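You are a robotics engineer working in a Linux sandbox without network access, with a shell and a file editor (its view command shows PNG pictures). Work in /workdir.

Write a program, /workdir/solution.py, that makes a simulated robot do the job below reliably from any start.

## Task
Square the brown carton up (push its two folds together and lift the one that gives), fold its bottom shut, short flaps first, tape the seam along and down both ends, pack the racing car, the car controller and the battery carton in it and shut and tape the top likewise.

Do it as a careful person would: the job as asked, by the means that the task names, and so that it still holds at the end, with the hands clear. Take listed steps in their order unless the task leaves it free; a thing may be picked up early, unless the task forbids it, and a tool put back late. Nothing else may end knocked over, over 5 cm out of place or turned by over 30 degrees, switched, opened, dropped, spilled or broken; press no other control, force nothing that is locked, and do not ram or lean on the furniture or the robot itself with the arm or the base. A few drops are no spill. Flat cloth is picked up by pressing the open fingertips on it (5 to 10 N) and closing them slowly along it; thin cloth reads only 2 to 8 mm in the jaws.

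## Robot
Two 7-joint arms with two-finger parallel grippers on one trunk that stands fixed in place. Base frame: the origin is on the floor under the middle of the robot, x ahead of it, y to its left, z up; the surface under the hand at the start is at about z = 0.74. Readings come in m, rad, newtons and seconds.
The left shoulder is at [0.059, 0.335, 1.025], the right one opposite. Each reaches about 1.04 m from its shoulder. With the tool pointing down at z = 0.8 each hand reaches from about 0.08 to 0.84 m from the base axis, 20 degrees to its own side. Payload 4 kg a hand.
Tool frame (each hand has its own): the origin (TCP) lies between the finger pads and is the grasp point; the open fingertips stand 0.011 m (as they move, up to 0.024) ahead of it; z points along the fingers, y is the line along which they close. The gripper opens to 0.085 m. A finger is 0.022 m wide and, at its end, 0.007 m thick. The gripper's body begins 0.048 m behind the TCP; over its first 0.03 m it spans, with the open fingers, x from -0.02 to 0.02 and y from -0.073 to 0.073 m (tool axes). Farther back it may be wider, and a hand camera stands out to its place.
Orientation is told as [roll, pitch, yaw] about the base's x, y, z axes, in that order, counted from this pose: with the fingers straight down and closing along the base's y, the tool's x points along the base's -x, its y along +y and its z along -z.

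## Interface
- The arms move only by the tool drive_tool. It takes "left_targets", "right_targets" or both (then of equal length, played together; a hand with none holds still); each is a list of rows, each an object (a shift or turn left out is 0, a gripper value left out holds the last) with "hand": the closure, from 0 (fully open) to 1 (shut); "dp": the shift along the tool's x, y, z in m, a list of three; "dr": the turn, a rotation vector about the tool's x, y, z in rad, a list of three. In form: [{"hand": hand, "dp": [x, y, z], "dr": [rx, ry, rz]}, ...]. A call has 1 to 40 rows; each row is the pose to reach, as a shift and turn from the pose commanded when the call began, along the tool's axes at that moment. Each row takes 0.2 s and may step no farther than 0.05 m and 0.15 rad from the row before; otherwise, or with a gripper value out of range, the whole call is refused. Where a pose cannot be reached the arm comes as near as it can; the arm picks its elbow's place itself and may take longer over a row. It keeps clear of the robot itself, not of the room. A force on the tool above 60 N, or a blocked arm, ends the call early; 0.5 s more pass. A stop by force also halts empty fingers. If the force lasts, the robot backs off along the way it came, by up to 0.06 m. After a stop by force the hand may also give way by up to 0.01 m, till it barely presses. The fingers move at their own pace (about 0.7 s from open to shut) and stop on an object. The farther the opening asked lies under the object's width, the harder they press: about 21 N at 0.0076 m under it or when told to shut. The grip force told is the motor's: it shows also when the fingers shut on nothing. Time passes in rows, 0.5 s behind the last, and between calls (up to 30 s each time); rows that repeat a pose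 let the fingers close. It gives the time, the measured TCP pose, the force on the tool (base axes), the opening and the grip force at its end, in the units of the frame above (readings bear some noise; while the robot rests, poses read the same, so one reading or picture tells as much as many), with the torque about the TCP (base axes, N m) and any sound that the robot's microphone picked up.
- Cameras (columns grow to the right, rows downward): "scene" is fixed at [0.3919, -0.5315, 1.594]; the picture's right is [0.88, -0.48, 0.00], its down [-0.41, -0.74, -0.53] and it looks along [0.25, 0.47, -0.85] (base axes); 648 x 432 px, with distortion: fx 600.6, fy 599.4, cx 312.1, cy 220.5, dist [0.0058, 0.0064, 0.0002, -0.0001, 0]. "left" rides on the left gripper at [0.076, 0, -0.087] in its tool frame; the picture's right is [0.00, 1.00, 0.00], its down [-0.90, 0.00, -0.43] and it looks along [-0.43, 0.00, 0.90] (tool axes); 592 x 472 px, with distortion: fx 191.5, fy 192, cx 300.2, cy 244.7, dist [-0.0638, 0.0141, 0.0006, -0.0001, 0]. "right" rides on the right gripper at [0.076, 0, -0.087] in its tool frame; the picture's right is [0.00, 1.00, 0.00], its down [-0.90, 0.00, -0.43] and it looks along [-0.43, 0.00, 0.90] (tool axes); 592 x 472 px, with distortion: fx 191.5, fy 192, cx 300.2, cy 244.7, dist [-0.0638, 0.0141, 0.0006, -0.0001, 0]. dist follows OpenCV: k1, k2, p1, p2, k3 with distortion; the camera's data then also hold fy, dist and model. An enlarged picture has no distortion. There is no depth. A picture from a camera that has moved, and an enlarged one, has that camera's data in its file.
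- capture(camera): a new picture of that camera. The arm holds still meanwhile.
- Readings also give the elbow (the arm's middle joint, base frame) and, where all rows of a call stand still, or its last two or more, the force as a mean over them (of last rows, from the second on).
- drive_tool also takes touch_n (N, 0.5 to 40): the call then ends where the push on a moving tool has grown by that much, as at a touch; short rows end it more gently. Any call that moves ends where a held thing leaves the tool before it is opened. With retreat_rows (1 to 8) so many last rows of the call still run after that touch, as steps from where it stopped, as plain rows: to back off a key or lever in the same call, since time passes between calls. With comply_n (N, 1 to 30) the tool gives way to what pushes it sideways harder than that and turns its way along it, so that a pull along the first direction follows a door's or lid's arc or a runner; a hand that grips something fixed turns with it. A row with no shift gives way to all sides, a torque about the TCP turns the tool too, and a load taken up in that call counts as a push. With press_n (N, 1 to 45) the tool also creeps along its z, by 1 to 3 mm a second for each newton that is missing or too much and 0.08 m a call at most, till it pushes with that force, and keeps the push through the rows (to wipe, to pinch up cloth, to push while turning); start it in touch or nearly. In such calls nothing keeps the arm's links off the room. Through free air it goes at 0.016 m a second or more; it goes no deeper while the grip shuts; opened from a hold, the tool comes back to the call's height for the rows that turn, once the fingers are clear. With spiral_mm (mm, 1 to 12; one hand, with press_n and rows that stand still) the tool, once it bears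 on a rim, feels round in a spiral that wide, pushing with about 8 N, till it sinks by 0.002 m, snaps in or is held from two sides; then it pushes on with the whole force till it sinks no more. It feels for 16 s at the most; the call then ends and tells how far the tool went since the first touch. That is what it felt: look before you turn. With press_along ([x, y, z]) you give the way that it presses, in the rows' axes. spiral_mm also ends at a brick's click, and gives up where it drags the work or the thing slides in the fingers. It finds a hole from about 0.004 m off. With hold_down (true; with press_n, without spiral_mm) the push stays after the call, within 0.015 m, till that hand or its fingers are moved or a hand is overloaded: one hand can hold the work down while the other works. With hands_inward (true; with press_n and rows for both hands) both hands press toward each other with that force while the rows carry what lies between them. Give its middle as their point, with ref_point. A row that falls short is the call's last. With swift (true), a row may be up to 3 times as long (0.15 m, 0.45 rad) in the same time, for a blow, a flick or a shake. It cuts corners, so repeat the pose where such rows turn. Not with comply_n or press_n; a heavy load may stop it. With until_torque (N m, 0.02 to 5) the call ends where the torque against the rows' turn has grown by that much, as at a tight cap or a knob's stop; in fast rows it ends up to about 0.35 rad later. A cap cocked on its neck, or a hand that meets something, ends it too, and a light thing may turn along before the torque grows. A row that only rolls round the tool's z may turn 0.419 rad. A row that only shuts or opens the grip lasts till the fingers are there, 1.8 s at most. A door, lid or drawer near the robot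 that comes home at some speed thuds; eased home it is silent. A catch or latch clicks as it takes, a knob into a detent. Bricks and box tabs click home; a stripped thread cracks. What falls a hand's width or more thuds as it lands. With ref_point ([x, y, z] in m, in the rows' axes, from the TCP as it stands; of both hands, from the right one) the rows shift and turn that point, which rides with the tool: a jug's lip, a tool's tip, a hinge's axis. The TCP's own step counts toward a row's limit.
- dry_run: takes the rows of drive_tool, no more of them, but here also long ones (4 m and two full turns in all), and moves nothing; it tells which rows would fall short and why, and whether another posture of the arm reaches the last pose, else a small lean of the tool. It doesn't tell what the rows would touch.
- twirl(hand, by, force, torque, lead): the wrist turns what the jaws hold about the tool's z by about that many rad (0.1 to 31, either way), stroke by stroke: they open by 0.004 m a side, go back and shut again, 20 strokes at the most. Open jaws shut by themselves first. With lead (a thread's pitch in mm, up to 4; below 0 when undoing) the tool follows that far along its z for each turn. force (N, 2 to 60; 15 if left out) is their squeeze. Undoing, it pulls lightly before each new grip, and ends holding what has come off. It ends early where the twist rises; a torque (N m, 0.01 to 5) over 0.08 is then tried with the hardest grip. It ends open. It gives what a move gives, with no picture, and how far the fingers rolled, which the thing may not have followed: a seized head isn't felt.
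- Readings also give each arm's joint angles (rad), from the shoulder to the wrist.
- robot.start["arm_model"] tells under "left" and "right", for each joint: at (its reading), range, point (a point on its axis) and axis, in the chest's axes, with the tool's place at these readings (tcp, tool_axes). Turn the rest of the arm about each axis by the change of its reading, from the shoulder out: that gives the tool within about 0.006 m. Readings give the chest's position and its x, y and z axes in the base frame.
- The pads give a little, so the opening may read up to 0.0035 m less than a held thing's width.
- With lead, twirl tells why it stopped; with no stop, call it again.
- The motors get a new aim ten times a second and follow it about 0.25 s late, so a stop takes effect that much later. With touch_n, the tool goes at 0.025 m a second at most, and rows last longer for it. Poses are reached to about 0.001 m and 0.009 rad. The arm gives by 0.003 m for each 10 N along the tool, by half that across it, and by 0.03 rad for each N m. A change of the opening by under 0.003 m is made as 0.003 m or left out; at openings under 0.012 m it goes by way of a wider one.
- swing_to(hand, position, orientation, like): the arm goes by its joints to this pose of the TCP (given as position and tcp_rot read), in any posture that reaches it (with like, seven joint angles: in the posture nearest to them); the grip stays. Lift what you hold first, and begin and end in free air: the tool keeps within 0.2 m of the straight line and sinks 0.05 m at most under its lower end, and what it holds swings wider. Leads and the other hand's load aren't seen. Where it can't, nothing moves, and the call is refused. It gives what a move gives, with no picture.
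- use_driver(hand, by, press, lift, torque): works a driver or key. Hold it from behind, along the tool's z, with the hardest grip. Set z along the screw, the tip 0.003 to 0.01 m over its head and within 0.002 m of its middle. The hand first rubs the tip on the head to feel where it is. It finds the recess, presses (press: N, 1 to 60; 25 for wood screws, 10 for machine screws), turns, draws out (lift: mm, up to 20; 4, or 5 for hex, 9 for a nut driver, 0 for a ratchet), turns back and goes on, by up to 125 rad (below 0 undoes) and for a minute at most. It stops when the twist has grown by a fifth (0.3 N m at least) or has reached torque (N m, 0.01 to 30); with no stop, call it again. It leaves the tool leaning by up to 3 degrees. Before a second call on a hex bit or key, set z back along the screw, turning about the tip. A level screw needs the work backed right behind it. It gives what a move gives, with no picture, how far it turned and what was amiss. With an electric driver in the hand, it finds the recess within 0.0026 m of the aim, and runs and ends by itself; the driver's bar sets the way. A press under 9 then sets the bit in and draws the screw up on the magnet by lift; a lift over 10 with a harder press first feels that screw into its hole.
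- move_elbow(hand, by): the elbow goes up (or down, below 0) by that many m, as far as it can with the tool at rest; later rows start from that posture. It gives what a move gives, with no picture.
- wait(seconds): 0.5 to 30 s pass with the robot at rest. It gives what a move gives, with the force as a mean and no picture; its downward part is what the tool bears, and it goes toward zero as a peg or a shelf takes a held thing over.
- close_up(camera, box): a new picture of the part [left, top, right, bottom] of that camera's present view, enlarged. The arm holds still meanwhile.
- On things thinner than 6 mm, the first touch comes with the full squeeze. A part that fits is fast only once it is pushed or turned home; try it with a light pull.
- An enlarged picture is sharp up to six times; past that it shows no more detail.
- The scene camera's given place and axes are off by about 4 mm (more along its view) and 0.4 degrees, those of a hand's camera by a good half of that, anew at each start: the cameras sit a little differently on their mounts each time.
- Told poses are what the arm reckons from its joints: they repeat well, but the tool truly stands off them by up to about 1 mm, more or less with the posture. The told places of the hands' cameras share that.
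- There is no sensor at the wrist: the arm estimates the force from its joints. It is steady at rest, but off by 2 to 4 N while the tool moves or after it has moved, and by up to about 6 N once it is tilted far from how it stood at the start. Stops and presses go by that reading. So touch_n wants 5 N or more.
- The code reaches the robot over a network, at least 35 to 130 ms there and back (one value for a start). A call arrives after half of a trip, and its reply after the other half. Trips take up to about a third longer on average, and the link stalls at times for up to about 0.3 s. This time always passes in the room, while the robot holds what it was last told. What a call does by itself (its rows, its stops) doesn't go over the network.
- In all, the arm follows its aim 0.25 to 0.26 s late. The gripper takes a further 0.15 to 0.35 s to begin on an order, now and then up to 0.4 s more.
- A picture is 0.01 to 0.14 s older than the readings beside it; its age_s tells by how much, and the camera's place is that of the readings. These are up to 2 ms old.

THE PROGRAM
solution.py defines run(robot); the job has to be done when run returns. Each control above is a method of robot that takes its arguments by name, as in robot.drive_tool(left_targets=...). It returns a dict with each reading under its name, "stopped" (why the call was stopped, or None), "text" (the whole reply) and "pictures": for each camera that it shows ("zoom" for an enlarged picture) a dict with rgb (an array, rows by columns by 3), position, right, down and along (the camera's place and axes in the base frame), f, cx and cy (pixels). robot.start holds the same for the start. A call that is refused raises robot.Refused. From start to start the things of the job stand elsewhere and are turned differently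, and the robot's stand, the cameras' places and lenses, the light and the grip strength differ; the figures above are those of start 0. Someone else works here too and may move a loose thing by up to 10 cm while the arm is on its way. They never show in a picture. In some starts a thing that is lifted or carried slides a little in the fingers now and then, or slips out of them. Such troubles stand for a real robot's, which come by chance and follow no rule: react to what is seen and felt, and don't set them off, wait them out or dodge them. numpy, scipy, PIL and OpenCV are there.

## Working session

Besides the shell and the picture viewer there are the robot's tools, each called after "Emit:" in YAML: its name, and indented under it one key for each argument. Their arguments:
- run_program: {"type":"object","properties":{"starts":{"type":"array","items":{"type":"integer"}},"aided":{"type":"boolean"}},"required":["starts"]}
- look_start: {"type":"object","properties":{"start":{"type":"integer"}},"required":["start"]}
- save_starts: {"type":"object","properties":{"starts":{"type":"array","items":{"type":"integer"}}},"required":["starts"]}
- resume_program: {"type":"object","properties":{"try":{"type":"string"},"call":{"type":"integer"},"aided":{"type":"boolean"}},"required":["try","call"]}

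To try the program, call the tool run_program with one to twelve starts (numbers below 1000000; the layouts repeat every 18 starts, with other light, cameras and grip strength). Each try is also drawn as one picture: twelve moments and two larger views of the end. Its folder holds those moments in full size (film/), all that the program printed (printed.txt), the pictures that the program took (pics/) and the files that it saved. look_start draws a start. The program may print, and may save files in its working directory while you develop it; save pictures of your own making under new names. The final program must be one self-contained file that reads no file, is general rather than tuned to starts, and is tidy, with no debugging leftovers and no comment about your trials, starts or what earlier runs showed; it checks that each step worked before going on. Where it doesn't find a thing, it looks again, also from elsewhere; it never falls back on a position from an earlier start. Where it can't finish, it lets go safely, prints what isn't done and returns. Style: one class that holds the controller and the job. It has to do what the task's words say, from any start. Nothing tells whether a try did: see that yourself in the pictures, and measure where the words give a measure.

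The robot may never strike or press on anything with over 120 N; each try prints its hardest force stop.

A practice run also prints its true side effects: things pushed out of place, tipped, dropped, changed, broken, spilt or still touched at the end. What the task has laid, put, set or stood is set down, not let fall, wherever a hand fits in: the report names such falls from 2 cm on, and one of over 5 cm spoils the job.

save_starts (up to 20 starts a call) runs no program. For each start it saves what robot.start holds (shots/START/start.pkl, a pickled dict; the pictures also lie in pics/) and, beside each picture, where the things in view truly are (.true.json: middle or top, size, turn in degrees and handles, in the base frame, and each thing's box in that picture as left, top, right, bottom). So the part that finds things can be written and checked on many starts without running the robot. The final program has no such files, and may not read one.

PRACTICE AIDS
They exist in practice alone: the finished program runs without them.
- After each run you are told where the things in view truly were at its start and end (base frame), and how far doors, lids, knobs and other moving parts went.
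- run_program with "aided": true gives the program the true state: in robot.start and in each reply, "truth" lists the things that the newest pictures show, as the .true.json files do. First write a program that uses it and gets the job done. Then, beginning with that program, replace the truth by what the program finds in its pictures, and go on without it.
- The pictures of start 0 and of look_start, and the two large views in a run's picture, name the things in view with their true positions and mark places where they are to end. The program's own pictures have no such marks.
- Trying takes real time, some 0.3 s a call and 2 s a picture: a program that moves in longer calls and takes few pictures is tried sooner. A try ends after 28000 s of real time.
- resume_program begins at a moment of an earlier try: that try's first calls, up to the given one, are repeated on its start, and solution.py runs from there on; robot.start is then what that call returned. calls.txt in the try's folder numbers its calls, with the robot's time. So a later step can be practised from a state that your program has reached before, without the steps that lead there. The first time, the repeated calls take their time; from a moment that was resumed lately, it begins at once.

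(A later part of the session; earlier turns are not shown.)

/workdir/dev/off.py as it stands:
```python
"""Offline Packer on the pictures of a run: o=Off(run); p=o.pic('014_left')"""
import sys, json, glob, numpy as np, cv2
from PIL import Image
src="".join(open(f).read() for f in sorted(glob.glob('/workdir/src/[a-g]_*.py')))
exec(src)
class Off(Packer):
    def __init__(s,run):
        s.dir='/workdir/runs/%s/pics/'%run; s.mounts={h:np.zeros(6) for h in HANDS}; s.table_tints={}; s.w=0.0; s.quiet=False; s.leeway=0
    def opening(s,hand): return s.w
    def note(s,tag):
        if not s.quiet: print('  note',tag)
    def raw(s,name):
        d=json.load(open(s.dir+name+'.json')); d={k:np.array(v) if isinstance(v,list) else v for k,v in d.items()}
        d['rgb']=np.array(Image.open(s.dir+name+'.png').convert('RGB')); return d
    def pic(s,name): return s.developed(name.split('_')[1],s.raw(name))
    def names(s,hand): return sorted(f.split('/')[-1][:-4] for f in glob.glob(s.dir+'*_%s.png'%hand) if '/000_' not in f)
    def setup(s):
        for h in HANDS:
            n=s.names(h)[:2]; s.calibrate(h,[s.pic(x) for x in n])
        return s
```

```bash
cd /workdir; sed -n 1240,1540p solution.py
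```

```text
        gun, (top, s, l) = partial(self.gun_at, seam), seam
        self.go(right=gun(0.04, ROLLER_RADIUS - 0.003, 82), step=0.008)
        self.leave_flaps(l)
        self.go(right=[gun(0.04 - 0.125 * k, ROLLER_RADIUS - 0.003 - 0.004 * k, 82 - 40 * k) for k in np.linspace(0, 1, 16)])
        behind = fingertip(top + 0.06 * s + 0.02 * l, axes(-Z, -s), -Z, 0.05)
        self.go(left=[shifted(behind, 0.05 * Z + 0.15 * l), shifted(behind, 0.03 * Z)], jaws={"left": 0.05})
        self.go(left=shifted(behind, -0.010 * Z), step=0.01)
        self.go(right=[gun(-0.085 - (END - 0.085) * k, ROLLER_RADIUS - 0.006, 42 - 8 * k) for k in np.linspace(0, 1, 7)])
        self.gun_sits_well()

    def leave_flaps(self, l):
        self.go([shifted(self.goal["left"], 0.04 * Z), shifted(self.goal["left"], 0.07 * Z + 0.19 * l)], jaws={"left": 0.06})

    def tape_near_wall(self, seam):
        """Roll the tape down the near wall and tip the blade onto it there.

        The roller goes round the edge at a distance, or it would wedge itself on top. A low handle
        keeps the blade off the wall, but it has to pass the shoulder.
        """
        gun, wall = partial(self.gun_at, seam), -END - ROLLER_RADIUS
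        low = 32 if seam[0][2] > ON_FLAPS else 27
        self.go(right=[gun(wall + 0.004, 0.011, 32), gun(wall - 0.005, 0.006, low), gun(wall - 0.005, -0.006, low)], step=0.005)
        self.go(right=gun(wall + 0.006, -0.006, low), step=0.004)
        self.go(right=gun(wall + 0.008, -0.041, low), step=0.005)
        self.sounds = []
        self.go(right=gun(wall + 0.003, -0.041, 46))
        for angle in (50, 53, 56, 59):
            self.go(right=gun(wall + 0.003, -0.041, angle))
            if "snap" in "".join(self.sounds):
                break
        self.tape_laid = True
        self.go(right=gun(wall - 0.025, -0.04, angle), step=0.01)
        self.leave_flaps(seam[2])
        self.go(right=[gun(wall - 0.02, 0.03, 60), gun(-0.05, 0.04, 50, -0.16)])

    # ------------------------------------------------------------------ the goods

    @staticmethod
    def grasp(place, crosswise, flip, lean, offset=0.0):
        """A pose round one of the goods, and the width between the pads.

        The wrist leans to the camera's side, and the fingers take it offset from its middle to the other.
        """
        length, width, height = place[3]
        width = length if crosswise else width
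        along = heading(place[2] + 90 * crosswise + flip)
        rise = 0.22 * height + FINGER[0] * abs(sin(lean)) + tip_length(width) * cos(lean)
        point = np.array([place[0], place[1], TABLE + rise]) + (0.008 * sin(lean) - offset) * along
        return (point, leaning(along, lean, along)), width

    @staticmethod
    def carried(pose, place, to, rise=0.0):
        """The pose of a hand that has taken a thing from one place on the table to another."""
        turn = spin(Z, to[2] - place[2])
        return np.array([to[0], to[1], rise]) + turn @ (pose[0] - [place[0], place[1], 0]), turn @ pose[1]

    def set_down(self, pose):
        """Lower what the left hand carries till it rests, and let it go."""
        stop = self.move(pose, step=0.006, touch_n=8)
        if "left" not in self.loads or self.goal["left"][0][2] > pose[0][2] + 0.035:
            raise RuntimeError(f"a thing has not come down to its place: {stop}")
        self.grip("left", self.loads.pop("left")[1] + 0.01)

    def put_back(self):
        """Carry what the left hand holds back the way it came."""
        start, *way = self.trail
        for pose in way[::-1]:
            self.reach(pose)
        self.go(shifted(start, 0.02 * Z), step=0.02)
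        self.set_down(start)

    def park(self, name, spot):
        """Put one of the goods out of the carton's way, where it can be taken from straight above.

        The hand leans along a far thing, or else sideways. The fingers keep away from a near
        neighbour, and after a miss they try another spot.
        """
        others = [self.places[other][:2] for other in GOODS if other != name and self.places[other]]
        misses = self.misses
        sides = (1, 0) if misses % 2 else (0, 1)

        def choose(place):
            def crowding(offset):
                point = place[:2] - offset * heading(place[2])[:2]
                return max([0] + [0.08 - math.dist(point, other) for other in others])

            offset = sorted(np.array([0, 0.2, -0.2]) * GOODS[name]["size"][0], key=crowding)[misses % 3]
            for tilted, lean, crosswise, flip in product((0, 1), (0, 10, -10, 18, -18, -26, -34), sides, (0, 180)):
                level, width = self.grasp(place, crosswise, flip, lean, 0 if crosswise else offset * cos(flip))
                pose = shifted(self.raised("left", level, 0.075), -0.07 * Z) if tilted else level
                if width > 0.07 or np.linalg.norm(self.wrist("left", shifted(pose, 0.07 * Z))) > REACH + 0.02:
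                    continue
                cost, _, joints = self.route("left", self.raised("left", pose, 0.2))
                for end in (self.carried(level, place, (*spot, to)) for to in (0, 180) if cost < 0.3):
                    if self.route("left", end, pose, joints)[0] < 0.3:
                        return pose, width, end
            raise RuntimeError(f"the {name} is out of reach")

        place, pose, end = self.take("left", name, choose)
        corner = np.array([spot[0], min(place[1], spot[1])])
        way = np.vstack([np.linspace(place[:2], corner, 20), np.linspace(corner, spot, 20)])
        crowded = any(np.linalg.norm(way[:-2] - other, axis=1).min() < 0.125 for other in others if other[1] < spot[1])
        rise = (0.068 if crowded else 0.03) * Z
        self.lift("left", rise[2], step=0.02)
        self.reach(shifted(end, rise + (corner[1] - spot[1]) * Y))
        self.go(shifted(end, rise))
        self.set_down(end)
        self.lift("left", 0.2)
        self.places[name] = (*spot, 0)

    def pack(self, name, carton):
        """Set one of the goods down in its place in the open carton, crosswise to the seam."""
        middle, s, l = self.frame(carton, 0)
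        slot, small = GOODS[name]["slot"], GOODS[name]["size"][0] < 0.07
        spot = middle + slot[0] * s + slot[1] * l

        def choose(place):
            options = []
            for flip in (0, 180):
                pose, width = self.grasp(place, small, flip, 10 * small, 0 if small else 0.022 - slot[1])
                end = self.carried(pose, place, (*spot[:2], carton[2] - 90 - flip), 2 * BOARD)
                options.append((self.route("left", shifted(pose, 0.2 * Z))[0], flip, (pose, width, end)))
            return min(options)[2]

        _, pose, end = self.take("left", name, choose)
        above = shifted(end, (DEEP + FLAP + 0.012) * Z)
        self.lift("left", 0.07)
        self.reach((np.r_[middle[:2] + 0.24 * l[:2] - 0.06 * s[:2], pose[0][2] + 0.07], end[1]))
        self.lift("left", above[0][2] - self.goal["left"][0][2])
        self.go(above)
        self.go(shifted(end, 0.06 * Z), step=0.025)
        self.set_down(end)
        self.go(above, step=0.03)
        self.retire("left")

    # ------------------------------------------------------------------ the job

    def clear_goods(self):
        """Move the goods to the left, the nearest one first and farthest."""
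        if not self.places:
            self.survey()
        waiting = {name: self.places[name] or self.find(name) for name in GOODS if name not in self.parked}
        for name in sorted(waiting, key=waiting.get):
            self.park(name, PARKING[len(self.parked)])
            self.parked.append(name)
        self.retire("left")

    def open_carton(self):
        place = self.look_for_carton("flat", self.places.setdefault("carton", (0.53, -0.24, 45)), 90)
        if place is None:
            self.find_carton("lying")
            return
        for _ in range(4):
            if self.near(place, FLAT_PLACE, 0.025, 8, 360):
                break
            self.slide_flat(place)
            self.places["carton"] = FLAT_PLACE
            place = self.find_carton("flat", spread=50)
        else:
            raise RuntimeError("the flat carton does not slide")
        self.square_up(place)
        self.places["carton"] = (*(place[:2] + SHORT / 2 * heading(place[2])[:2]), place[2])
        self.find_carton("lying")

    def stand_carton(self):
        place = self.look_for_carton("lying", self.places["carton"])
        if place:
            self.stand_up(place)
            self.places["carton"] = (*WORK_PLACE[:2], place[2])
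        self.retire(*HANDS)
        self.find_carton("standing")

    def bring_carton(self, height, shape):
        for _ in range(5):
            place = self.find_carton(shape)
            if self.near(place, WORK_PLACE, 0.01, 3):
                return
            self.drag_by_flap(place, height)
            self.retire("left")
            self.places["carton"] = WORK_PLACE
        raise RuntimeError("the carton does not come to the work place")

    def fold(self, height, before, after):
        if not self.flaps_bent:
            self.bring_carton(height, before)
        self.flaps_bent = True
        self.fold_flaps(self.places["carton"], height)
        self.retire("right")
        self.find_carton(after, held=True)
        self.flaps_bent = False

    def tape(self, height, shape):
        top = height + (DEEP + BOARD) / 2
        astray = self.gun_home not in (None, self.places["tape gun"])
        if astray:
            self.withdraw("left")
            self.recover_gun()
        if not self.tape_laid:
            self.hold_flaps(self.places["carton"], height)
            seam = self.frame(self.find_carton(shape, held=True), top)
            self.take_gun()
            self.tape_far_wall(seam)
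            self.tape_top(seam)
            self.tape_near_wall(seam)
            self.return_gun()
        elif astray:
            self.take_gun()
            self.return_gun()
        self.withdraw("left")
        self.tape_laid = False
        if not self.is_taped(self.frame(self.find_carton(shape), top)):
            raise RuntimeError("the tape does not cover the seam and both ends")

    def turn(self):
        """Turn the carton over. One that has slipped may lie on its end, with its flaps away from the robot.

        Bottom up and open, it has the same outline: only the tape tells which it is.
        """
        place = self.look_for_carton("bottom up", self.places["carton"])
        if place is None:
            place = self.find_carton("on end")
            self.turn_over((*(place[:2] - FLAP / 2 * heading(place[2])[:2]), place[2]), TABLE + 0.16, 90)
        elif not self.turn_begun or self.is_taped(self.frame(place, SHAPES["bottom up"][0])):
            self.turn_begun = True
            self.turn_over(place, ON_FLAPS, 0)
        self.retire(*HANDS)
        self.find_carton("open")

    def fill(self):
        """Pack the goods one by one till all of them show in the carton."""
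        for _ in range(len(GOODS) + 2):
            carton = self.find_carton("open")
            inside = self.goods_inside(carton)
            missing = [name for name in GOODS if name not in inside]
            if not missing:
                return
            self.retire("right")
            if self.misses:
                self.park(missing[0], PARKING[self.parked.index(missing[0])])
            self.pack(missing[0], carton)
        raise RuntimeError("not all the goods show in the carton")

    def let_go(self, hands):
        """Set down what the hands carry and draw them back clear of the work."""
        for hand in hands:
            try:
                if hand == "right" and hand in self.loads:
                    self.take_gun_away()
                elif hand in self.loads:
                    self.put_back()
            except RuntimeError as trouble:
                print("While letting go:", trouble)
            if self.loads.pop(hand, None):
                self.move(**{hand: shifted(self.goal[hand], (TABLE - self.goal[hand][0][2]) * Z)}, step=0.01, touch_n=8)
        self.move(jaws={hand: min(self.opening(hand) + 0.02, JAWS) for hand in hands})
        self.move(**{hand: shifted(self.goal[hand], -0.03 * self.goal[hand][1][:, 2]) for hand in hands}, step=0.01)
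        self.move(**{hand: self.raised(hand, self.goal[hand], max(1.08 - self.goal[hand][0][2], 0)) for hand in hands})
        try:
            self.retire(*hands)
        except (RuntimeError, self.robot.Refused) as trouble:
            print("While drawing back:", trouble)

    def attempt(self, step, tries, hands=HANDS):
        """Do a step, letting go with some hands and beginning it anew where it goes wrong."""
        for _ in range(tries):
            try:
                step()
                return True
            except (RuntimeError, self.robot.Refused) as trouble:
                print("Trouble:", trouble)
                self.let_go(hands)
        return False

    def steps(self):
        return [
            ("clear the work place", self.clear_goods, 10),
            ("square the carton up", self.open_carton, 4),
            ("stand it on end", self.stand_carton, 3),
            ("fold its bottom", partial(self.fold, ON_FLAPS, "standing", "bottom up"), 3),
            ("tape its bottom", partial(self.tape, ON_FLAPS, "bottom up"), 6, ["right"]),
            ("turn it over", self.turn, 3),
            ("pack the goods", self.fill, 10),
            ("fold its top", partial(self.fold, ON_BOTTOM, "open", "shut"), 3),
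            ("tape its top", partial(self.tape, ON_BOTTOM, "shut"), 6, ["right"]),
        ]

    def do_job(self):
        steps = self.steps()
        while steps and self.attempt(*steps[0][1:]):
            del steps[0]
        self.let_go(HANDS)
        print("Not done: " + ", ".join(step[0] for step in steps) if steps else "The carton is packed and taped.")


def run(robot):
    Packer(robot).do_job()
```

```bash
cd /workdir/dev; cat vf.py; python3 vf.py 092
```

```text
# vf.py RUNPREFIX : goods inside and rectified tape (whole seam and both end walls) of final-build runs -> tmp/m.png
from off import *
import os
rows=[]
for d in [d for a in sys.argv[1:] for d in sorted(glob.glob('/workdir/runs/'+a+'*'))]:
    r=os.path.basename(d); o=Off(r); o.quiet=True; o.setup()
    names=sorted(o.names('left')+o.names('right')); pos={n:np.array(json.load(open(o.dir+n+'.json'))['position']) for n in names}
    near=[i for i,n in enumerate(names) if 'left' in n and pos[n][0]<0.36 and -0.3<pos[n][1]<-0.15 and pos[n][2]<1.16]
    near=[i for i in near if i-1 not in near]
    cells=[]
    def strip(i,shape):
        place,sure=o.see_carton(o.pic(names[i-1]),shape,WORK_PLACE,16); top,S,l=o.frame(place,SHAPES[shape][0]); parts=[]
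        j=next(k for k in range(i,len(names)) if 'right' in names[k])
        for n,end in ((names[j-1],-1),(names[j],1)):
            pic=o.pic(n); run=np.arange(-END,0.10,0.001)[:,None,None]; ac=np.arange(-0.04,0.04,0.001)[:,None]
            px=o.project(pic,top+end*(END+run.clip(None,0))*S-run.clip(0)*Z+ac*l).astype(np.float32)
            im=cv2.remap(pic['rgb'],px,None,cv2.INTER_CUBIC).astype(float); e=int(END*1000)
            for a in (slice(0,e),slice(e+4,None)): im[a]*=150/np.median(im[a])
            im=im.clip(0,255).astype(np.uint8)
            for k in range(0,101,20): cv2.line(im,(0,e+k),(6,e+k),(0,255,0),1)
            parts.append(im[::-1] if end<0 else im)
        return np.ascontiguousarray(np.vstack(parts).transpose(1,0,2))
    hov=max(i for i,n in enumerate(names) if 'left' in n and pos[n][1]>0.1)
    try:
        b=strip(max(i for i in near if i<hov),'bottom up'); t=strip(near[-1],'shut')
        pic=o.pic(names[hov+2]); m,S,l=o.frame(WORK_PLACE,TABLE+0.035)
        a=np.arange(-0.15,0.15,0.00135)[:,None]; c=np.arange(0.108,-0.108,-0.00135)[:160,None,None]
        g=cv2.remap(pic['rgb'],o.project(pic,m+a*S+c*l).astype(np.float32),None,cv2.INTER_CUBIC); g=np.clip(g*(110/np.median(g)),0,255).astype(np.uint8)
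        im=np.hstack([g,np.vstack([b,t])[:160]]); cv2.putText(im,r[9:],(2,14),0,0.5,(0,255,255),2); rows.append(np.pad(im,((0,4),(0,6),(0,0))))
    except Exception as e: print(r,'failed',repr(e))
while len(rows)%2: rows.append(rows[0]*0)
Image.fromarray(np.vstack([np.hstack(rows[i:i+2]) for i in range(0,len(rows),2)])).save('/workdir/tmp/m.png')
```

Emit:
run_program:
  starts: [106,107,108,109,110,111,112,113,114,115,116,117]

```text
start 106: the program ran to its end; ended at 706 s after 347 calls; force stops 0; side effects: none; picture: runs/093_start106/film.png
truly, at the start (base frame, m): racing car middle [0.571, 0.197, 0.758], turned -90.0 degrees; brown carton inside top [0.6, -0.035, 0.828], turned -105.0 degrees; car controller middle [0.494, 0.22, 0.756], turned 88.0 degrees; battery carton middle [0.748, 0.185, 0.766], turned -16.0 degrees; brown carton back bottom flap middle [0.509, -0.186, 0.752], turned to 0.0 degrees (shut 90.0, open 0.0); brown carton back wall middle [0.6, -0.21, 0.752], turned to 178.0 degrees (shut 90.0, open 0.0); spoiler middle [0.615, 0.355, 0.771], turned -90.0 degrees; brown carton front bottom flap middle [0.553, -0.022, 0.742], turned to 0.0 degrees (shut 90.0, open 0.0); brown carton back top flap middle [0.691, -0.234, 0.752], turned to 0.0 degrees (shut 90.0, open 0.0); brown carton left bottom flap middle [0.565, 0.011, 0.749], turned to 0.0 degrees (shut 90.0, open 0.0); lamp bar middle [0.57, 0.428, 0.76], turned -90.0 degrees; brown carton left wall middle [0.652, -0.012, 0.749], turned to 2.0 degrees (shut 90.0, open 0.0); aerial tube middle [0.65, 0.485, 0.818], turned -90.0 degrees; brown carton front top flap middle [0.734, -0.07, 0.742], turned to 0.0 degrees (shut 90.0, open 0.0); bumper middle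 [0.57, 0.492, 0.762], turned -90.0 degrees; brown carton left top flap middle [0.739, -0.035, 0.749], turned to 0.0 degrees (shut 90.0, open 0.0)
truly, at the end (base frame, m): brown carton middle [0.476, -0.058, 0.792], turned 19.0 degrees; spoiler middle [0.615, 0.355, 0.771], turned -90.0 degrees; brown carton back top flap middle [0.515, -0.183, 0.843], turned to 90.2 degrees (shut 90.0, open 0.0); brown carton back wall middle [0.529, -0.224, 0.792], turned to 88.8 degrees (shut 90.0, open 0.0); brown carton left top flap middle [0.428, -0.167, 0.839], turned to 90.0 degrees (shut 90.0, open 0.0); brown carton front top flap middle [0.49, -0.099, 0.843], turned to 90.3 degrees (shut 90.0, open 0.0); aerial tube middle [0.65, 0.485, 0.818], turned -90.0 degrees; bumper middle [0.57, 0.492, 0.762], turned -90.0 degrees; red tape gun middle [0.707, -0.468, 0.769], turned 22.0 degrees; brown carton left wall middle [0.387, -0.181, 0.792], turned to 91.2 degrees (shut 90.0, open 0.0); brown carton right top flap middle [0.576, -0.115, 0.839], turned to 90.0 degrees (shut 90.0, open 0.0); truck body middle [0.743, 0.435, 0.784], turned -90.0 degrees
truly, parts that move: brown carton back bottom flap turns from 90 (shut) to 0 (open) degrees: 0 at the start, -1.4 to 90.3 on the way, 90 at the end; brown carton back wall turns from 90 (shut) to 0 (open) degrees: 178 at the start, 45.9 to 178 on the way, 88.8 at the end; brown carton front bottom flap turns from 90 (shut) to 0 (open) degrees: 0 at the start, -1.5 to 90.3 on the way, 90 at the end; brown carton back top flap turns from 90 (shut) to 0 (open) degrees: 0 at the start, -1.2 to 90.3 on the way, 90.2 at the end; brown carton left bottom flap turns from 90 (shut) to 0 (open) degrees: 0 at the start, 0 to 91.6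 on the way, 89.7 at the end; brown carton left wall turns from 90 (shut) to 0 (open) degrees: 2 at the start, 2 to 134.1 on the way, 91.2 at the end; brown carton front top flap turns from 90 (shut) to 0 (open) degrees: 0 at the start, -1.8 to 90.3 on the way, 90.3 at the end; brown carton left top flap turns from 90 (shut) to 0 (open) degrees: 0 at the start, 0 to 91.1 on the way, 90 at the end
Trouble: a move ended early: the racing car slipped out of the fingers
The carton is packed and taped.

start 107: the program ran to its end; ended at 659 s after 330 calls; force stops 0; side effects: none; picture: runs/093_start107/film.png
truly, at the start (base frame, m): racing car middle [0.527, 0.147, 0.758], turned -47.0 degrees; brown carton inside top [0.649, -0.083, 0.828], turned -155.0 degrees; car controller middle [0.701, 0.164, 0.756], turned -97.0 degrees; battery carton middle [0.854, 0.141, 0.766], turned 129.0 degrees; brown carton back top flap middle [0.554, -0.28, 0.752], turned to 0.0 degrees (shut 90.0, open 0.0); brown carton back wall middle [0.514, -0.195, 0.752], turned to 178.0 degrees (shut 90.0, open 0.0); brown carton right top flap middle [0.52, -0.291, 0.745], turned to -0.0 degrees (shut 90.0, open 0.0); brown carton right wall middle [0.482, -0.21, 0.745], turned to 2.0 degrees (shut 90.0, open 0.0); brown carton back bottom flap middle [0.474, -0.11, 0.752], turned to 0.0 degrees (shut 90.0, open 0.0); brown carton right bottom flap middle [0.444, -0.128, 0.745], turned to -0.0 degrees (shut 90.0, open 0.0); spoiler middle [0.665, 0.305, 0.771], turned -90.0 degrees; brown carton front top flap middle [0.708, -0.208, 0.742], turned to 0.0 degrees (shut 90.0, open 0.0); lamp bar middle [0.62, 0.378, 0.76], turned -90.0 degrees; brown carton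 left top flap middle [0.738, -0.19, 0.749], turned to 0.0 degrees (shut 90.0, open 0.0); brown carton left wall middle [0.7, -0.109, 0.749], turned to 2.0 degrees (shut 90.0, open 0.0); brown carton front bottom flap middle [0.629, -0.038, 0.742], turned to 0.0 degrees (shut 90.0, open 0.0)
truly, at the end (base frame, m): brown carton middle [0.475, -0.058, 0.792], turned 19.0 degrees; spoiler middle [0.665, 0.305, 0.771], turned -90.0 degrees; lamp bar middle [0.62, 0.378, 0.76], turned -90.0 degrees; brown carton back top flap middle [0.514, -0.183, 0.843], turned to 90.2 degrees (shut 90.0, open 0.0); brown carton back wall middle [0.528, -0.224, 0.792], turned to 89.1 degrees (shut 90.0, open 0.0); bumper middle [0.62, 0.442, 0.762], turned -90.0 degrees; red tape gun middle [0.68, -0.489, 0.769], turned 10.0 degrees; brown carton left top flap middle [0.427, -0.167, 0.839], turned to 90.0 degrees (shut 90.0, open 0.0); aerial tube middle [0.7, 0.435, 0.818], turned -90.0 degrees; brown carton front top flap middle [0.489, -0.099, 0.843], turned to 90.3 degrees (shut 90.0, open 0.0); brown carton left wall middle [0.386, -0.181, 0.792], turned to 90.9 degrees (shut 90.0, open 0.0); brown carton right top flap middle [0.575, -0.115, 0.839], turned to 90.0 degrees (shut 90.0, open 0.0)
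truly, parts that move: brown carton back top flap turns from 90 (shut) to 0 (open) degrees: 0 at the start, -0.9 to 90.3 on the way, 90.2 at the end; brown carton back wall turns from 90 (shut) to 0 (open) degrees: 178 at the start, 45.6 to 178 on the way, 89.1 at the end; brown carton right top flap turns from 90 (shut) to 0 (open) degrees: -0 at the start, -0 to 91.3 on the way, 90 at the end; brown carton right wall turns from 90 (shut) to 0 (open) degrees: 2 at the start, 2 to 134.4 on the way, 90.9 at the end; brown carton back bottom flap turns from 90 (shut) to 0 (open) degrees: 0 at the start, -1.4 to 90.3 on the way, 90 at the end; brown carton right bottom flap turns from 90 (shut) to 0 (open) degrees: -0 at the start, -0 to 91.7 on the way, 89.7 at the end; brown carton front top flap turns from 90 (shut) to 0 (open) degrees: 0 at the start, -1.9 to 90.3 on the way, 90.3 at the end; brown carton left top flap turns from 90 (shut) to 0 (open) degrees: 0 at the start, 0 to 91.5 on the way, 90 at the end
The carton is packed and taped.

start 108: the program ran to its end; ended at 703 s after 343 calls; force stops 0; side effects: none; picture: runs/093_start108/film.png
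truly, at the start (base frame, m): racing car middle [0.758, 0.018, 0.758], turned 94.0 degrees; brown carton inside top [0.597, -0.062, 0.828], turned -178.0 degrees; car controller middle [0.68, 0.145, 0.756], turned -96.0 degrees; battery carton middle [0.83, 0.157, 0.766], turned -42.0 degrees; brown carton back top flap middle [0.431, -0.205, 0.752], turned to 0.0 degrees (shut 90.0, open 0.0); brown carton back wall middle [0.428, -0.111, 0.752], turned to 178.0 degrees (shut 90.0, open 0.0); brown carton front top flap middle [0.601, -0.201, 0.742], turned to 0.0 degrees (shut 90.0, open 0.0); brown carton left top flap middle [0.636, -0.196, 0.749], turned to 0.0 degrees (shut 90.0, open 0.0); brown carton left wall middle [0.633, -0.106, 0.749], turned to 2.0 degrees (shut 90.0, open 0.0); brown carton right top flap middle [0.396, -0.202, 0.745], turned to -0.0 degrees (shut 90.0, open 0.0); brown carton back bottom flap middle [0.426, -0.018, 0.752], turned to 0.0 degrees (shut 90.0, open 0.0); brown carton front bottom flap middle [0.596, -0.013, 0.742], turned to 0.0 degrees (shut 90.0, open 0.0); brown carton left bottom flap middle [0.631, -0.016, 0.749], turned to 0.0 degrees (shut 90.0, open 0.0); spoiler middle [0.665, 0.305, 0.771], turned -90.0 degrees; lamp bar middle [0.62, 0.378, 0.76], turned -90.0 degrees; bumper middle [0.62, 0.442, 0.762], turned -90.0 degrees
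truly, at the end (base frame, m): brown carton middle [0.479, -0.059, 0.792], turned 18.0 degrees; spoiler middle [0.665, 0.305, 0.771], turned -90.0 degrees; lamp bar middle [0.62, 0.378, 0.76], turned -90.0 degrees; brown carton back top flap middle [0.517, -0.184, 0.843], turned to 90.3 degrees (shut 90.0, open 0.0); brown carton back wall middle [0.53, -0.225, 0.792], turned to 89.1 degrees (shut 90.0, open 0.0); bumper middle [0.62, 0.442, 0.762], turned -90.0 degrees; red tape gun middle [0.678, -0.491, 0.769], turned 10.0 degrees; brown carton left top flap middle [0.43, -0.167, 0.839], turned to 90.0 degrees (shut 90.0, open 0.0); aerial tube middle [0.7, 0.435, 0.818], turned -90.0 degrees; brown carton front top flap middle [0.493, -0.1, 0.843], turned to 90.3 degrees (shut 90.0, open 0.0); bumper middle [0.62, 0.492, 0.762], turned -90.0 degrees; brown carton left wall middle [0.389, -0.18, 0.792], turned to 90.9 degrees (shut 90.0, open 0.0); brown carton right top flap middle [0.579, -0.117, 0.839], turned to 90.0 degrees (shut 90.0, open 0.0)
truly, parts that move: brown carton back top flap turns from 90 (shut) to 0 (open) degrees: 0 at the start, -0.9 to 90.3 on the way, 90.3 at the end; brown carton back wall turns from 90 (shut) to 0 (open) degrees: 178 at the start, 45.7 to 178 on the way, 89.1 at the end; brown carton front top flap turns from 90 (shut) to 0 (open) degrees: 0 at the start, -1 to 90.3 on the way, 90.3 at the end; brown carton left top flap turns from 90 (shut) to 0 (open) degrees: 0 at the start, 0 to 90.4 on the way, 90 at the end; brown carton left wall turns from 90 (shut) to 0 (open) degrees: 2 at the start, 2 to 134.3 on the way, 90.9 at the end; brown carton right top flap turns from 90 (shut) to 0 (open) degrees: -0 at the start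, -0.1 to 90.3 on the way, 90 at the end; brown carton back bottom flap turns from 90 (shut) to 0 (open) degrees: 0 at the start, -1.4 to 90.3 on the way, 90 at the end; brown carton front bottom flap turns from 90 (shut) to 0 (open) degrees: 0 at the start, -1.5 to 90.3 on the way, 90 at the end
Trouble: a move ended early: the car controller slipped out of the fingers
The carton is packed and taped.

start 109: the program ran to its end; ended at 225 s after 105 calls; force stops 0; side effects: none; picture: runs/093_start109/film.png
truly, at the start (base frame, m): brown carton middle [0.553, -0.21, 0.742], turned -81.0 degrees; racing car middle [0.396, 0.012, 0.758], turned 32.0 degrees; brown carton inside top [0.508, -0.217, 0.828], turned -81.0 degrees; car controller middle [0.534, 0.037, 0.756], turned -92.0 degrees; battery carton middle [0.606, 0.02, 0.766], turned 26.0 degrees; brown carton back bottom flap middle [0.485, -0.392, 0.752], turned to 0.0 degrees (shut 90.0, open 0.0); brown carton right bottom flap middle [0.494, -0.426, 0.745], turned to -0.0 degrees (shut 90.0, open 0.0); brown carton front bottom flap middle [0.46, -0.224, 0.742], turned to 0.0 degrees (shut 90.0, open 0.0); brown carton left bottom flap middle [0.458, -0.189, 0.749], turned to 0.0 degrees (shut 90.0, open 0.0); brown carton back wall middle [0.578, -0.378, 0.752], turned to 178.0 degrees (shut 90.0, open 0.0); spoiler middle [0.565, 0.205, 0.771], turned -90.0 degrees; brown carton right wall middle [0.583, -0.413, 0.745], turned to 2.0 degrees (shut 90.0, open 0.0); brown carton left wall middle [0.547, -0.175, 0.749], turned to 2.0 degrees (shut 90.0, open 0.0); lamp bar middle [0.52, 0.278, 0.76], turned -90.0 degrees; brown carton back top flap middle [0.671,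 -0.364, 0.752], turned to 0.0 degrees (shut 90.0, open 0.0); brown carton right top flap middle [0.672, -0.399, 0.745], turned to -0.0 degrees (shut 90.0, open 0.0)
truly, at the end (base frame, m): brown carton middle [0.414, -0.138, 0.876], turned -91.0 degrees; racing car middle [0.377, 0.491, 0.758], turned 0.0 degrees; brown carton inside top [0.501, -0.14, 0.921], turned -91.0 degrees; car controller middle [0.376, 0.4, 0.756], turned 180.0 degrees; battery carton middle [0.374, 0.31, 0.766], turned 0.0 degrees; brown carton right bottom flap middle [0.498, -0.261, 0.966], turned to 0.0 degrees (shut 90.0, open 0.0); brown carton left bottom flap middle [0.504, -0.017, 0.966], turned to -0.0 degrees (shut 90.0, open 0.0); brown carton right wall middle [0.498, -0.261, 0.876], turned to 90.8 degrees (shut 90.0, open 0.0); spoiler middle [0.565, 0.205, 0.771], turned -90.0 degrees; aerial tube middle [0.6, 0.335, 0.818], turned -90.0 degrees; lamp bar middle [0.52, 0.278, 0.76], turned -90.0 degrees; brown carton left wall middle [0.504, -0.017, 0.876], turned to 90.8 degrees (shut 90.0, open 0.0); bumper middle [0.52, 0.392, 0.762], turned -90.0 degrees; brown carton front bottom flap middle [0.414, -0.138, 0.97], turned to 0.1 degrees (shut 90.0, open 0.0); truck body middle [0.693, 0.285, 0.784], turned -90.0 degrees; red tape gun middle [0.594, -0.586, 0.769], turned 5.0 degrees
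truly, parts that move: brown carton back bottom flap turns from 90 (shut) to 0 (open) degrees: 0 at the start, 0 to 0 on the way, 0 at the end; brown carton right bottom flap turns from 90 (shut) to 0 (open) degrees: -0 at the start, -0 to -0 on the way, 0 at the end; brown carton front bottom flap turns from 90 (shut) to 0 (open) degrees: 0 at the start, 0 to 0.1 on the way, 0.1 at the end; brown carton left bottom flap turns from 90 (shut) to 0 (open) degrees: 0 at the start, 0 to 0 on the way, -0 at the end; brown carton back wall turns from 90 (shut) to 0 (open) degrees: 178 at the start, 47.2 to 178 on the way, 89.2 at the end; brown carton right wall turns from 90 (shut) to 0 (open) degrees: 2 at the start, 2 to 132.8 on the way, 90.8 at the end; brown carton left wall turns from 90 (shut) to 0 (open) degrees: 2 at the start, 2 to 132.8 on the way, 90.8 at the end; brown carton back top flap turns from 90 (shut) to 0 (open) degrees: 0 at the start, 0 to 0.3 on the way, 0.3 at the end
Trouble: a move ended early: stopped in row 19 (right hand): the held thing left the tool; the commanded pose is now the measured one
Trouble: a move ended early: right hand out of reach, approached as far as the arm can: row 4 (row 4: joint 6 at its end (1 is at the shoulder); short by 0.005 m and 0.052 rad)
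Trouble: a move ended early: right hand out of reach, approached as far as the arm can: row 7 (row 7: joint 6 at its end (1 is at the shoulder); short by 0.008 m and 0.052 rad)
Not done: stand it on end, fold its bottom, tape its bottom, turn it over, pack the goods, fold its top, tape its top

start 110: the program ran to its end; ended at 698 s after 323 calls; force stops 0; side effects: none; picture: runs/093_start110/film.png
truly, at the start (base frame, m): brown carton middle [0.629, -0.187, 0.742], turned -99.0 degrees; racing car middle [0.537, 0.05, 0.758], turned -73.0 degrees; brown carton inside top [0.585, -0.181, 0.828], turned -99.0 degrees; car controller middle [0.688, 0.058, 0.756], turned -138.0 degrees; battery carton middle [0.421, -0.045, 0.766], turned -109.0 degrees; brown carton back bottom flap middle [0.511, -0.341, 0.752], turned to 0.0 degrees (shut 90.0, open 0.0); brown carton right bottom flap middle [0.509, -0.376, 0.745], turned to -0.0 degrees (shut 90.0, open 0.0); brown carton back wall middle [0.604, -0.355, 0.752], turned to 178.0 degrees (shut 90.0, open 0.0); spoiler middle [0.615, 0.205, 0.771], turned -90.0 degrees; brown carton front bottom flap middle [0.537, -0.173, 0.742], turned to 0.0 degrees (shut 90.0, open 0.0); brown carton right wall middle [0.598, -0.39, 0.745], turned to 2.0 degrees (shut 90.0, open 0.0); brown carton left bottom flap middle [0.546, -0.139, 0.749], turned to 0.0 degrees (shut 90.0, open 0.0); lamp bar middle [0.57, 0.278, 0.76], turned -90.0 degrees; brown carton left wall middle [0.635, -0.153, 0.749], turned to 2.0 degrees (shut 90.0, open 0.0); brown carton back top flap middle [0.696, -0.369, 0.752], turned to 0.0 degrees (shut 90.0, open 0.0); brown carton right top flap middle [0.687,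 -0.404, 0.745], turned to -0.0 degrees (shut 90.0, open 0.0)
truly, at the end (base frame, m): brown carton middle [0.475, -0.063, 0.792], turned 20.0 degrees; lamp bar middle [0.57, 0.278, 0.76], turned -90.0 degrees; spoiler middle [0.615, 0.205, 0.771], turned -90.0 degrees; bumper middle [0.57, 0.342, 0.762], turned -90.0 degrees; aerial tube middle [0.65, 0.335, 0.818], turned -90.0 degrees; bumper middle [0.57, 0.392, 0.762], turned -90.0 degrees; red tape gun middle [0.578, -0.611, 0.769], turned 36.0 degrees; brown carton back top flap middle [0.519, -0.185, 0.843], turned to 90.3 degrees (shut 90.0, open 0.0); brown carton back wall middle [0.534, -0.226, 0.792], turned to 90.1 degrees (shut 90.0, open 0.0); brown carton left top flap middle [0.43, -0.171, 0.839], turned to 90.0 degrees (shut 90.0, open 0.0); truck body middle [0.743, 0.285, 0.784], turned -90.0 degrees; brown carton front top flap middle [0.489, -0.103, 0.843], turned to 90.3 degrees (shut 90.0, open 0.0); brown carton left wall middle [0.39, -0.186, 0.792], turned to 89.9 degrees (shut 90.0, open 0.0); brown carton right top flap middle [0.578, -0.118, 0.839], turned to 90.0 degrees (shut 90.0, open 0.0)
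truly, parts that move: brown carton back bottom flap turns from 90 (shut) to 0 (open) degrees: 0 at the start, -1.4 to 90.3 on the way, 90 at the end; brown carton right bottom flap turns from 90 (shut) to 0 (open) degrees: -0 at the start, -0 to 91.4 on the way, 89.7 at the end; brown carton back wall turns from 90 (shut) to 0 (open) degrees: 178 at the start, 46.1 to 178 on the way, 90.1 at the end; brown carton front bottom flap turns from 90 (shut) to 0 (open) degrees: 0 at the start, -1.5 to 90.3 on the way, 90 at the end; brown carton right wall turns from 90 (shut) to 0 (open) degrees: 2 at the start, 2 to 133.9 on the way, 89.9 at the end; brown carton left bottom flap turns from 90 (shut) to 0 (open) degrees: 0 at the start, 0 to 91.8 on the way, 89.7 at the end; brown carton left wall turns from 90 (shut) to 0 (open) degrees: 2 at the start, 2 to 133.9 on the way, 89.9 at the end; brown carton back top flap turns from 90 (shut) to 0 (open) degrees: 0 at the start, -1.5 to 90.4 on the way, 90.3 at the end
The carton is packed and taped.

start 111: the program ran to its end; ended at 769 s after 387 calls; force stops 0; side effects: none; picture: runs/093_start111/film.png
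truly, at the start (base frame, m): brown carton middle [0.578, -0.166, 0.742], turned -74.0 degrees; racing car middle [0.471, 0.037, 0.758], turned 15.0 degrees; brown carton inside top [0.536, -0.178, 0.828], turned -74.0 degrees; car controller middle [0.657, 0.079, 0.756], turned 9.0 degrees; battery carton middle [0.759, 0.079, 0.766], turned -78.0 degrees; spoiler middle [0.615, 0.205, 0.771], turned -90.0 degrees; brown carton front bottom flap middle [0.488, -0.191, 0.742], turned to 0.0 degrees (shut 90.0, open 0.0); brown carton left bottom flap middle [0.482, -0.156, 0.749], turned to 0.0 degrees (shut 90.0, open 0.0); brown carton back bottom flap middle [0.535, -0.355, 0.752], turned to 0.0 degrees (shut 90.0, open 0.0); lamp bar middle [0.57, 0.278, 0.76], turned -90.0 degrees; brown carton left wall middle [0.569, -0.132, 0.749], turned to 2.0 degrees (shut 90.0, open 0.0); brown carton back wall middle [0.625, -0.329, 0.752], turned to 178.0 degrees (shut 90.0, open 0.0); brown carton right bottom flap middle [0.548, -0.387, 0.745], turned to -0.0 degrees (shut 90.0, open 0.0); aerial tube middle [0.65, 0.335, 0.818], turned -90.0 degrees; brown carton right wall middle [0.635, -0.363, 0.745], turned to 2.0 degrees (shut 90.0, open 0.0); bumper middle [0.57, 0.342, 0.762], turned -90.0 degrees
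truly, at the end (base frame, m): brown carton middle [0.478, -0.062, 0.792], turned 20.0 degrees; lamp bar middle [0.57, 0.278, 0.76], turned -90.0 degrees; spoiler middle [0.615, 0.205, 0.771], turned -90.0 degrees; bumper middle [0.57, 0.342, 0.762], turned -90.0 degrees; aerial tube middle [0.65, 0.335, 0.818], turned -90.0 degrees; bumper middle [0.57, 0.392, 0.762], turned -90.0 degrees; red tape gun middle [0.544, -0.632, 0.769], turned 23.0 degrees; brown carton back top flap middle [0.522, -0.184, 0.843], turned to 90.2 degrees (shut 90.0, open 0.0); brown carton back wall middle [0.537, -0.225, 0.792], turned to 90.0 degrees (shut 90.0, open 0.0); brown carton left top flap middle [0.433, -0.17, 0.839], turned to 90.0 degrees (shut 90.0, open 0.0); truck body middle [0.743, 0.285, 0.784], turned -90.0 degrees; brown carton front top flap middle [0.492, -0.102, 0.843], turned to 90.3 degrees (shut 90.0, open 0.0); brown carton left wall middle [0.393, -0.185, 0.792], turned to 90.0 degrees (shut 90.0, open 0.0); brown carton right top flap middle [0.581, -0.116, 0.839], turned to 90.0 degrees (shut 90.0, open 0.0)
truly, parts that move: brown carton front bottom flap turns from 90 (shut) to 0 (open) degrees: 0 at the start, -1.5 to 90.3 on the way, 90 at the end; brown carton left bottom flap turns from 90 (shut) to 0 (open) degrees: 0 at the start, 0 to 91.4 on the way, 89.7 at the end; brown carton back bottom flap turns from 90 (shut) to 0 (open) degrees: 0 at the start, -1.4 to 90.3 on the way, 90 at the end; brown carton left wall turns from 90 (shut) to 0 (open) degrees: 2 at the start, 2 to 134 on the way, 90 at the end; brown carton back wall turns from 90 (shut) to 0 (open) degrees: 178 at the start, 46 to 178 on the way, 90 at the end; brown carton right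 bottom flap turns from 90 (shut) to 0 (open) degrees: -0 at the start, -0 to 91.4 on the way, 89.7 at the end; brown carton right wall turns from 90 (shut) to 0 (open) degrees: 2 at the start, 2 to 134 on the way, 90 at the end; brown carton back top flap turns from 90 (shut) to 0 (open) degrees: 0 at the start, -1.1 to 90.3 on the way, 90.2 at the end
Trouble: a move ended early: the car controller slipped out of the fingers
Trouble: a move ended early: the tape gun slipped out of the fingers
The carton is packed and taped.

start 112: the program ran to its end; ended at 699 s after 336 calls; force stops 0; side effects: none; picture: runs/093_start112/film.png
truly, at the start (base frame, m): brown carton middle [0.619, -0.157, 0.742], turned -102.0 degrees; racing car middle [0.516, 0.039, 0.758], turned -170.0 degrees; brown carton inside top [0.575, -0.148, 0.828], turned -102.0 degrees; car controller middle [0.652, 0.093, 0.756], turned 15.0 degrees; battery carton middle [0.813, 0.122, 0.766], turned 119.0 degrees; spoiler middle [0.615, 0.255, 0.771], turned -90.0 degrees; brown carton back bottom flap middle [0.492, -0.304, 0.752], turned to 0.0 degrees (shut 90.0, open 0.0); brown carton right bottom flap middle [0.488, -0.339, 0.745], turned to -0.0 degrees (shut 90.0, open 0.0); lamp bar middle [0.57, 0.328, 0.76], turned -90.0 degrees; brown carton back wall middle [0.583, -0.323, 0.752], turned to 178.0 degrees (shut 90.0, open 0.0); brown carton right wall middle [0.576, -0.358, 0.745], turned to 2.0 degrees (shut 90.0, open 0.0); aerial tube middle [0.65, 0.385, 0.818], turned -90.0 degrees; brown carton front bottom flap middle [0.527, -0.137, 0.742], turned to 0.0 degrees (shut 90.0, open 0.0); bumper middle [0.57, 0.392, 0.762], turned -90.0 degrees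; brown carton left bottom flap middle [0.538, -0.104, 0.749], turned to 0.0 degrees (shut 90.0, open 0.0); brown carton back top flap middle [0.675, -0.343, 0.752], turned to 0.0 degrees (shut 90.0, open 0.0)
truly, at the end (base frame, m): brown carton middle [0.478, -0.062, 0.792], turned 19.0 degrees; spoiler middle [0.615, 0.255, 0.771], turned -90.0 degrees; red tape gun middle [0.519, -0.524, 0.769], turned -3.0 degrees; lamp bar middle [0.57, 0.328, 0.76], turned -90.0 degrees; aerial tube middle [0.65, 0.385, 0.818], turned -90.0 degrees; bumper middle [0.57, 0.392, 0.762], turned -90.0 degrees; bumper middle [0.57, 0.442, 0.762], turned -90.0 degrees; brown carton back top flap middle [0.519, -0.186, 0.843], turned to 90.3 degrees (shut 90.0, open 0.0); brown carton back wall middle [0.533, -0.227, 0.792], turned to 89.4 degrees (shut 90.0, open 0.0); brown carton left top flap middle [0.431, -0.171, 0.839], turned to 90.0 degrees (shut 90.0, open 0.0); truck body middle [0.743, 0.335, 0.784], turned -90.0 degrees; brown carton front top flap middle [0.492, -0.103, 0.843], turned to 90.3 degrees (shut 90.0, open 0.0); brown carton left wall middle [0.39, -0.185, 0.792], turned to 90.6 degrees (shut 90.0, open 0.0); brown carton right top flap middle [0.58, -0.119, 0.839], turned to 90.0 degrees (shut 90.0, open 0.0)
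truly, parts that move: brown carton back bottom flap turns from 90 (shut) to 0 (open) degrees: 0 at the start, -1.5 to 90.3 on the way, 90 at the end; brown carton right bottom flap turns from 90 (shut) to 0 (open) degrees: -0 at the start, -0 to 91.2 on the way, 89.7 at the end; brown carton back wall turns from 90 (shut) to 0 (open) degrees: 178 at the start, 45.7 to 178 on the way, 89.4 at the end; brown carton right wall turns from 90 (shut) to 0 (open) degrees: 2 at the start, 2 to 134.3 on the way, 90.6 at the end; brown carton front bottom flap turns from 90 (shut) to 0 (open) degrees: 0 at the start, -1.5 to 90.3 on the way, 90 at the end; brown carton left bottom flap turns from 90 (shut) to 0 (open) degrees: 0 at the start, 0 to 91.5 on the way, 89.7 at the end; brown carton back top flap turns from 90 (shut) to 0 (open) degrees: 0 at the start, -1.3 to 90.3 on the way, 90.3 at the end; brown carton right top flap turns from 90 (shut) to 0 (open) degrees: -0 at the start, -0 to 90.5 on the way, 90 at the end
The carton is packed and taped.

start 113: the program ran to its end; ended at 685 s after 328 calls; force stops 0; side effects: none; picture: runs/093_start113/film.png
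truly, at the start (base frame, m): brown carton middle [0.627, -0.228, 0.742], turned -94.0 degrees; racing car middle [0.44, -0.079, 0.758], turned -80.0 degrees; brown carton inside top [0.583, -0.225, 0.828], turned -94.0 degrees; car controller middle [0.681, 0.005, 0.756], turned -133.0 degrees; battery carton middle [0.808, -0.051, 0.766], turned -20.0 degrees; brown carton back bottom flap middle [0.522, -0.391, 0.752], turned to 0.0 degrees (shut 90.0, open 0.0); brown carton right bottom flap middle [0.524, -0.426, 0.745], turned to -0.0 degrees (shut 90.0, open 0.0); brown carton back wall middle [0.616, -0.397, 0.752], turned to 178.0 degrees (shut 90.0, open 0.0); brown carton right wall middle [0.613, -0.432, 0.745], turned to 2.0 degrees (shut 90.0, open 0.0); brown carton front bottom flap middle [0.533, -0.221, 0.742], turned to 0.0 degrees (shut 90.0, open 0.0); brown carton left bottom flap middle [0.54, -0.187, 0.749], turned to 0.0 degrees (shut 90.0, open 0.0); brown carton back top flap middle [0.709, -0.404, 0.752], turned to 0.0 degrees (shut 90.0, open 0.0); brown carton right top flap middle [0.703, -0.438, 0.745], turned to -0.0 degrees (shut 90.0, open 0.0); brown carton left wall middle [0.629, -0.193, 0.749], turned to 2.0 degrees (shut 90.0, open 0.0); spoiler middle [0.665, 0.155, 0.771], turned -90.0 degrees; brown carton front top flap middle [0.721, -0.234, 0.742], turned to 0.0 degrees (shut 90.0, open 0.0)
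truly, at the end (base frame, m): brown carton middle [0.472, -0.06, 0.792], turned 19.0 degrees; lamp bar middle [0.62, 0.228, 0.76], turned -90.0 degrees; bumper middle [0.62, 0.292, 0.762], turned -90.0 degrees; bumper middle [0.62, 0.342, 0.762], turned -90.0 degrees; aerial tube middle [0.7, 0.285, 0.818], turned -90.0 degrees; spoiler middle [0.665, 0.155, 0.771], turned -90.0 degrees; brown carton back top flap middle [0.514, -0.183, 0.843], turned to 90.3 degrees (shut 90.0, open 0.0); brown carton back wall middle [0.528, -0.224, 0.792], turned to 89.7 degrees (shut 90.0, open 0.0); brown carton left top flap middle [0.426, -0.168, 0.839], turned to 90.0 degrees (shut 90.0, open 0.0); brown carton front top flap middle [0.486, -0.1, 0.843], turned to 90.3 degrees (shut 90.0, open 0.0); brown carton left wall middle [0.385, -0.182, 0.792], turned to 90.3 degrees (shut 90.0, open 0.0); truck body middle [0.793, 0.235, 0.784], turned -90.0 degrees; brown carton right top flap middle [0.574, -0.116, 0.839], turned to 90.0 degrees (shut 90.0, open 0.0)
truly, parts that move: brown carton back bottom flap turns from 90 (shut) to 0 (open) degrees: 0 at the start, -1.5 to 90.3 on the way, 90 at the end; brown carton right bottom flap turns from 90 (shut) to 0 (open) degrees: -0 at the start, -0 to 91.4 on the way, 89.7 at the end; brown carton back wall turns from 90 (shut) to 0 (open) degrees: 178 at the start, 46 to 178 on the way, 89.7 at the end; brown carton right wall turns from 90 (shut) to 0 (open) degrees: 2 at the start, 2 to 134 on the way, 90.3 at the end; brown carton front bottom flap turns from 90 (shut) to 0 (open) degrees: 0 at the start, -1.5 to 90.3 on the way, 90 at the end; brown carton left bottom flap turns from 90 (shut) to 0 (open) degrees: 0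 at the start, 0 to 91.5 on the way, 89.7 at the end; brown carton back top flap turns from 90 (shut) to 0 (open) degrees: 0 at the start, -1.2 to 90.3 on the way, 90.3 at the end; brown carton right top flap turns from 90 (shut) to 0 (open) degrees: -0 at the start, -0 to 91.6 on the way, 90 at the end
The carton is packed and taped.

start 114: the program ran to its end; ended at 714 s after 363 calls; force stops 0; side effects: none; picture: runs/093_start114/film.png
truly, at the start (base frame, m): racing car middle [0.453, 0.103, 0.758], turned 137.0 degrees; brown carton inside top [0.456, -0.152, 0.828], turned -138.0 degrees; car controller middle [0.568, 0.074, 0.756], turned -101.0 degrees; battery carton middle [0.674, 0.051, 0.766], turned -16.0 degrees; spoiler middle [0.565, 0.255, 0.771], turned -90.0 degrees; brown carton front top flap middle [0.548, -0.255, 0.742], turned to 0.0 degrees (shut 90.0, open 0.0); brown carton left top flap middle [0.572, -0.229, 0.749], turned to 0.0 degrees (shut 90.0, open 0.0); brown carton left bottom flap middle [0.452, -0.095, 0.749], turned to 0.0 degrees (shut 90.0, open 0.0); brown carton left wall middle [0.512, -0.162, 0.749], turned to 2.0 degrees (shut 90.0, open 0.0); brown carton back top flap middle [0.422, -0.369, 0.752], turned to 0.0 degrees (shut 90.0, open 0.0); brown carton back wall middle [0.359, -0.299, 0.752], turned to 178.0 degrees (shut 90.0, open 0.0); brown carton front bottom flap middle [0.423, -0.116, 0.742], turned to 0.0 degrees (shut 90.0, open 0.0); brown carton right top flap middle [0.393, -0.389, 0.745], turned to -0.0 degrees (shut 90.0, open 0.0); brown carton right wall middle [0.333, -0.323, 0.745], turned to 2.0 degrees (shut 90.0, open 0.0); lamp bar middle [0.52, 0.328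, 0.76], turned -90.0 degrees; brown carton back bottom flap middle [0.296, -0.229, 0.752], turned to 0.0 degrees (shut 90.0, open 0.0)
truly, at the end (base frame, m): brown carton middle [0.469, -0.062, 0.792], turned 19.0 degrees; spoiler middle [0.565, 0.255, 0.771], turned -90.0 degrees; aerial tube middle [0.6, 0.385, 0.818], turned -90.0 degrees; red tape gun middle [0.545, -0.578, 0.769], turned -7.0 degrees; truck body middle [0.693, 0.335, 0.784], turned -90.0 degrees; brown carton back top flap middle [0.514, -0.185, 0.843], turned to 90.3 degrees (shut 90.0, open 0.0); brown carton back wall middle [0.528, -0.226, 0.792], turned to 90.5 degrees (shut 90.0, open 0.0); brown carton left top flap middle [0.424, -0.17, 0.839], turned to 90.0 degrees (shut 90.0, open 0.0); brown carton front top flap middle [0.484, -0.103, 0.843], turned to 90.3 degrees (shut 90.0, open 0.0); brown carton left wall middle [0.384, -0.184, 0.792], turned to 89.5 degrees (shut 90.0, open 0.0); brown carton right top flap middle [0.573, -0.118, 0.839], turned to 90.0 degrees (shut 90.0, open 0.0)
truly, parts that move: brown carton front top flap turns from 90 (shut) to 0 (open) degrees: 0 at the start, -1.3 to 90.3 on the way, 90.3 at the end; brown carton left top flap turns from 90 (shut) to 0 (open) degrees: 0 at the start, 0 to 90.8 on the way, 90 at the end; brown carton left bottom flap turns from 90 (shut) to 0 (open) degrees: 0 at the start, 0 to 91.3 on the way, 89.7 at the end; brown carton left wall turns from 90 (shut) to 0 (open) degrees: 2 at the start, 2 to 133.9 on the way, 89.5 at the end; brown carton back top flap turns from 90 (shut) to 0 (open) degrees: 0 at the start, -1.1 to 90.3 on the way, 90.3 at the end; brown carton back wall turns from 90 (shut) to 0 (open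) degrees: 178 at the start, 46.1 to 178 on the way, 90.5 at the end; brown carton front bottom flap turns from 90 (shut) to 0 (open) degrees: 0 at the start, -1.5 to 90.3 on the way, 90 at the end; brown carton right top flap turns from 90 (shut) to 0 (open) degrees: -0 at the start, -0 to 91.1 on the way, 90 at the end
Trouble: the fingers have not closed on the car controller
The carton is packed and taped.

start 115: the program ran to its end; ended at 691 s after 328 calls; force stops 0; side effects: none; picture: runs/093_start115/film.png
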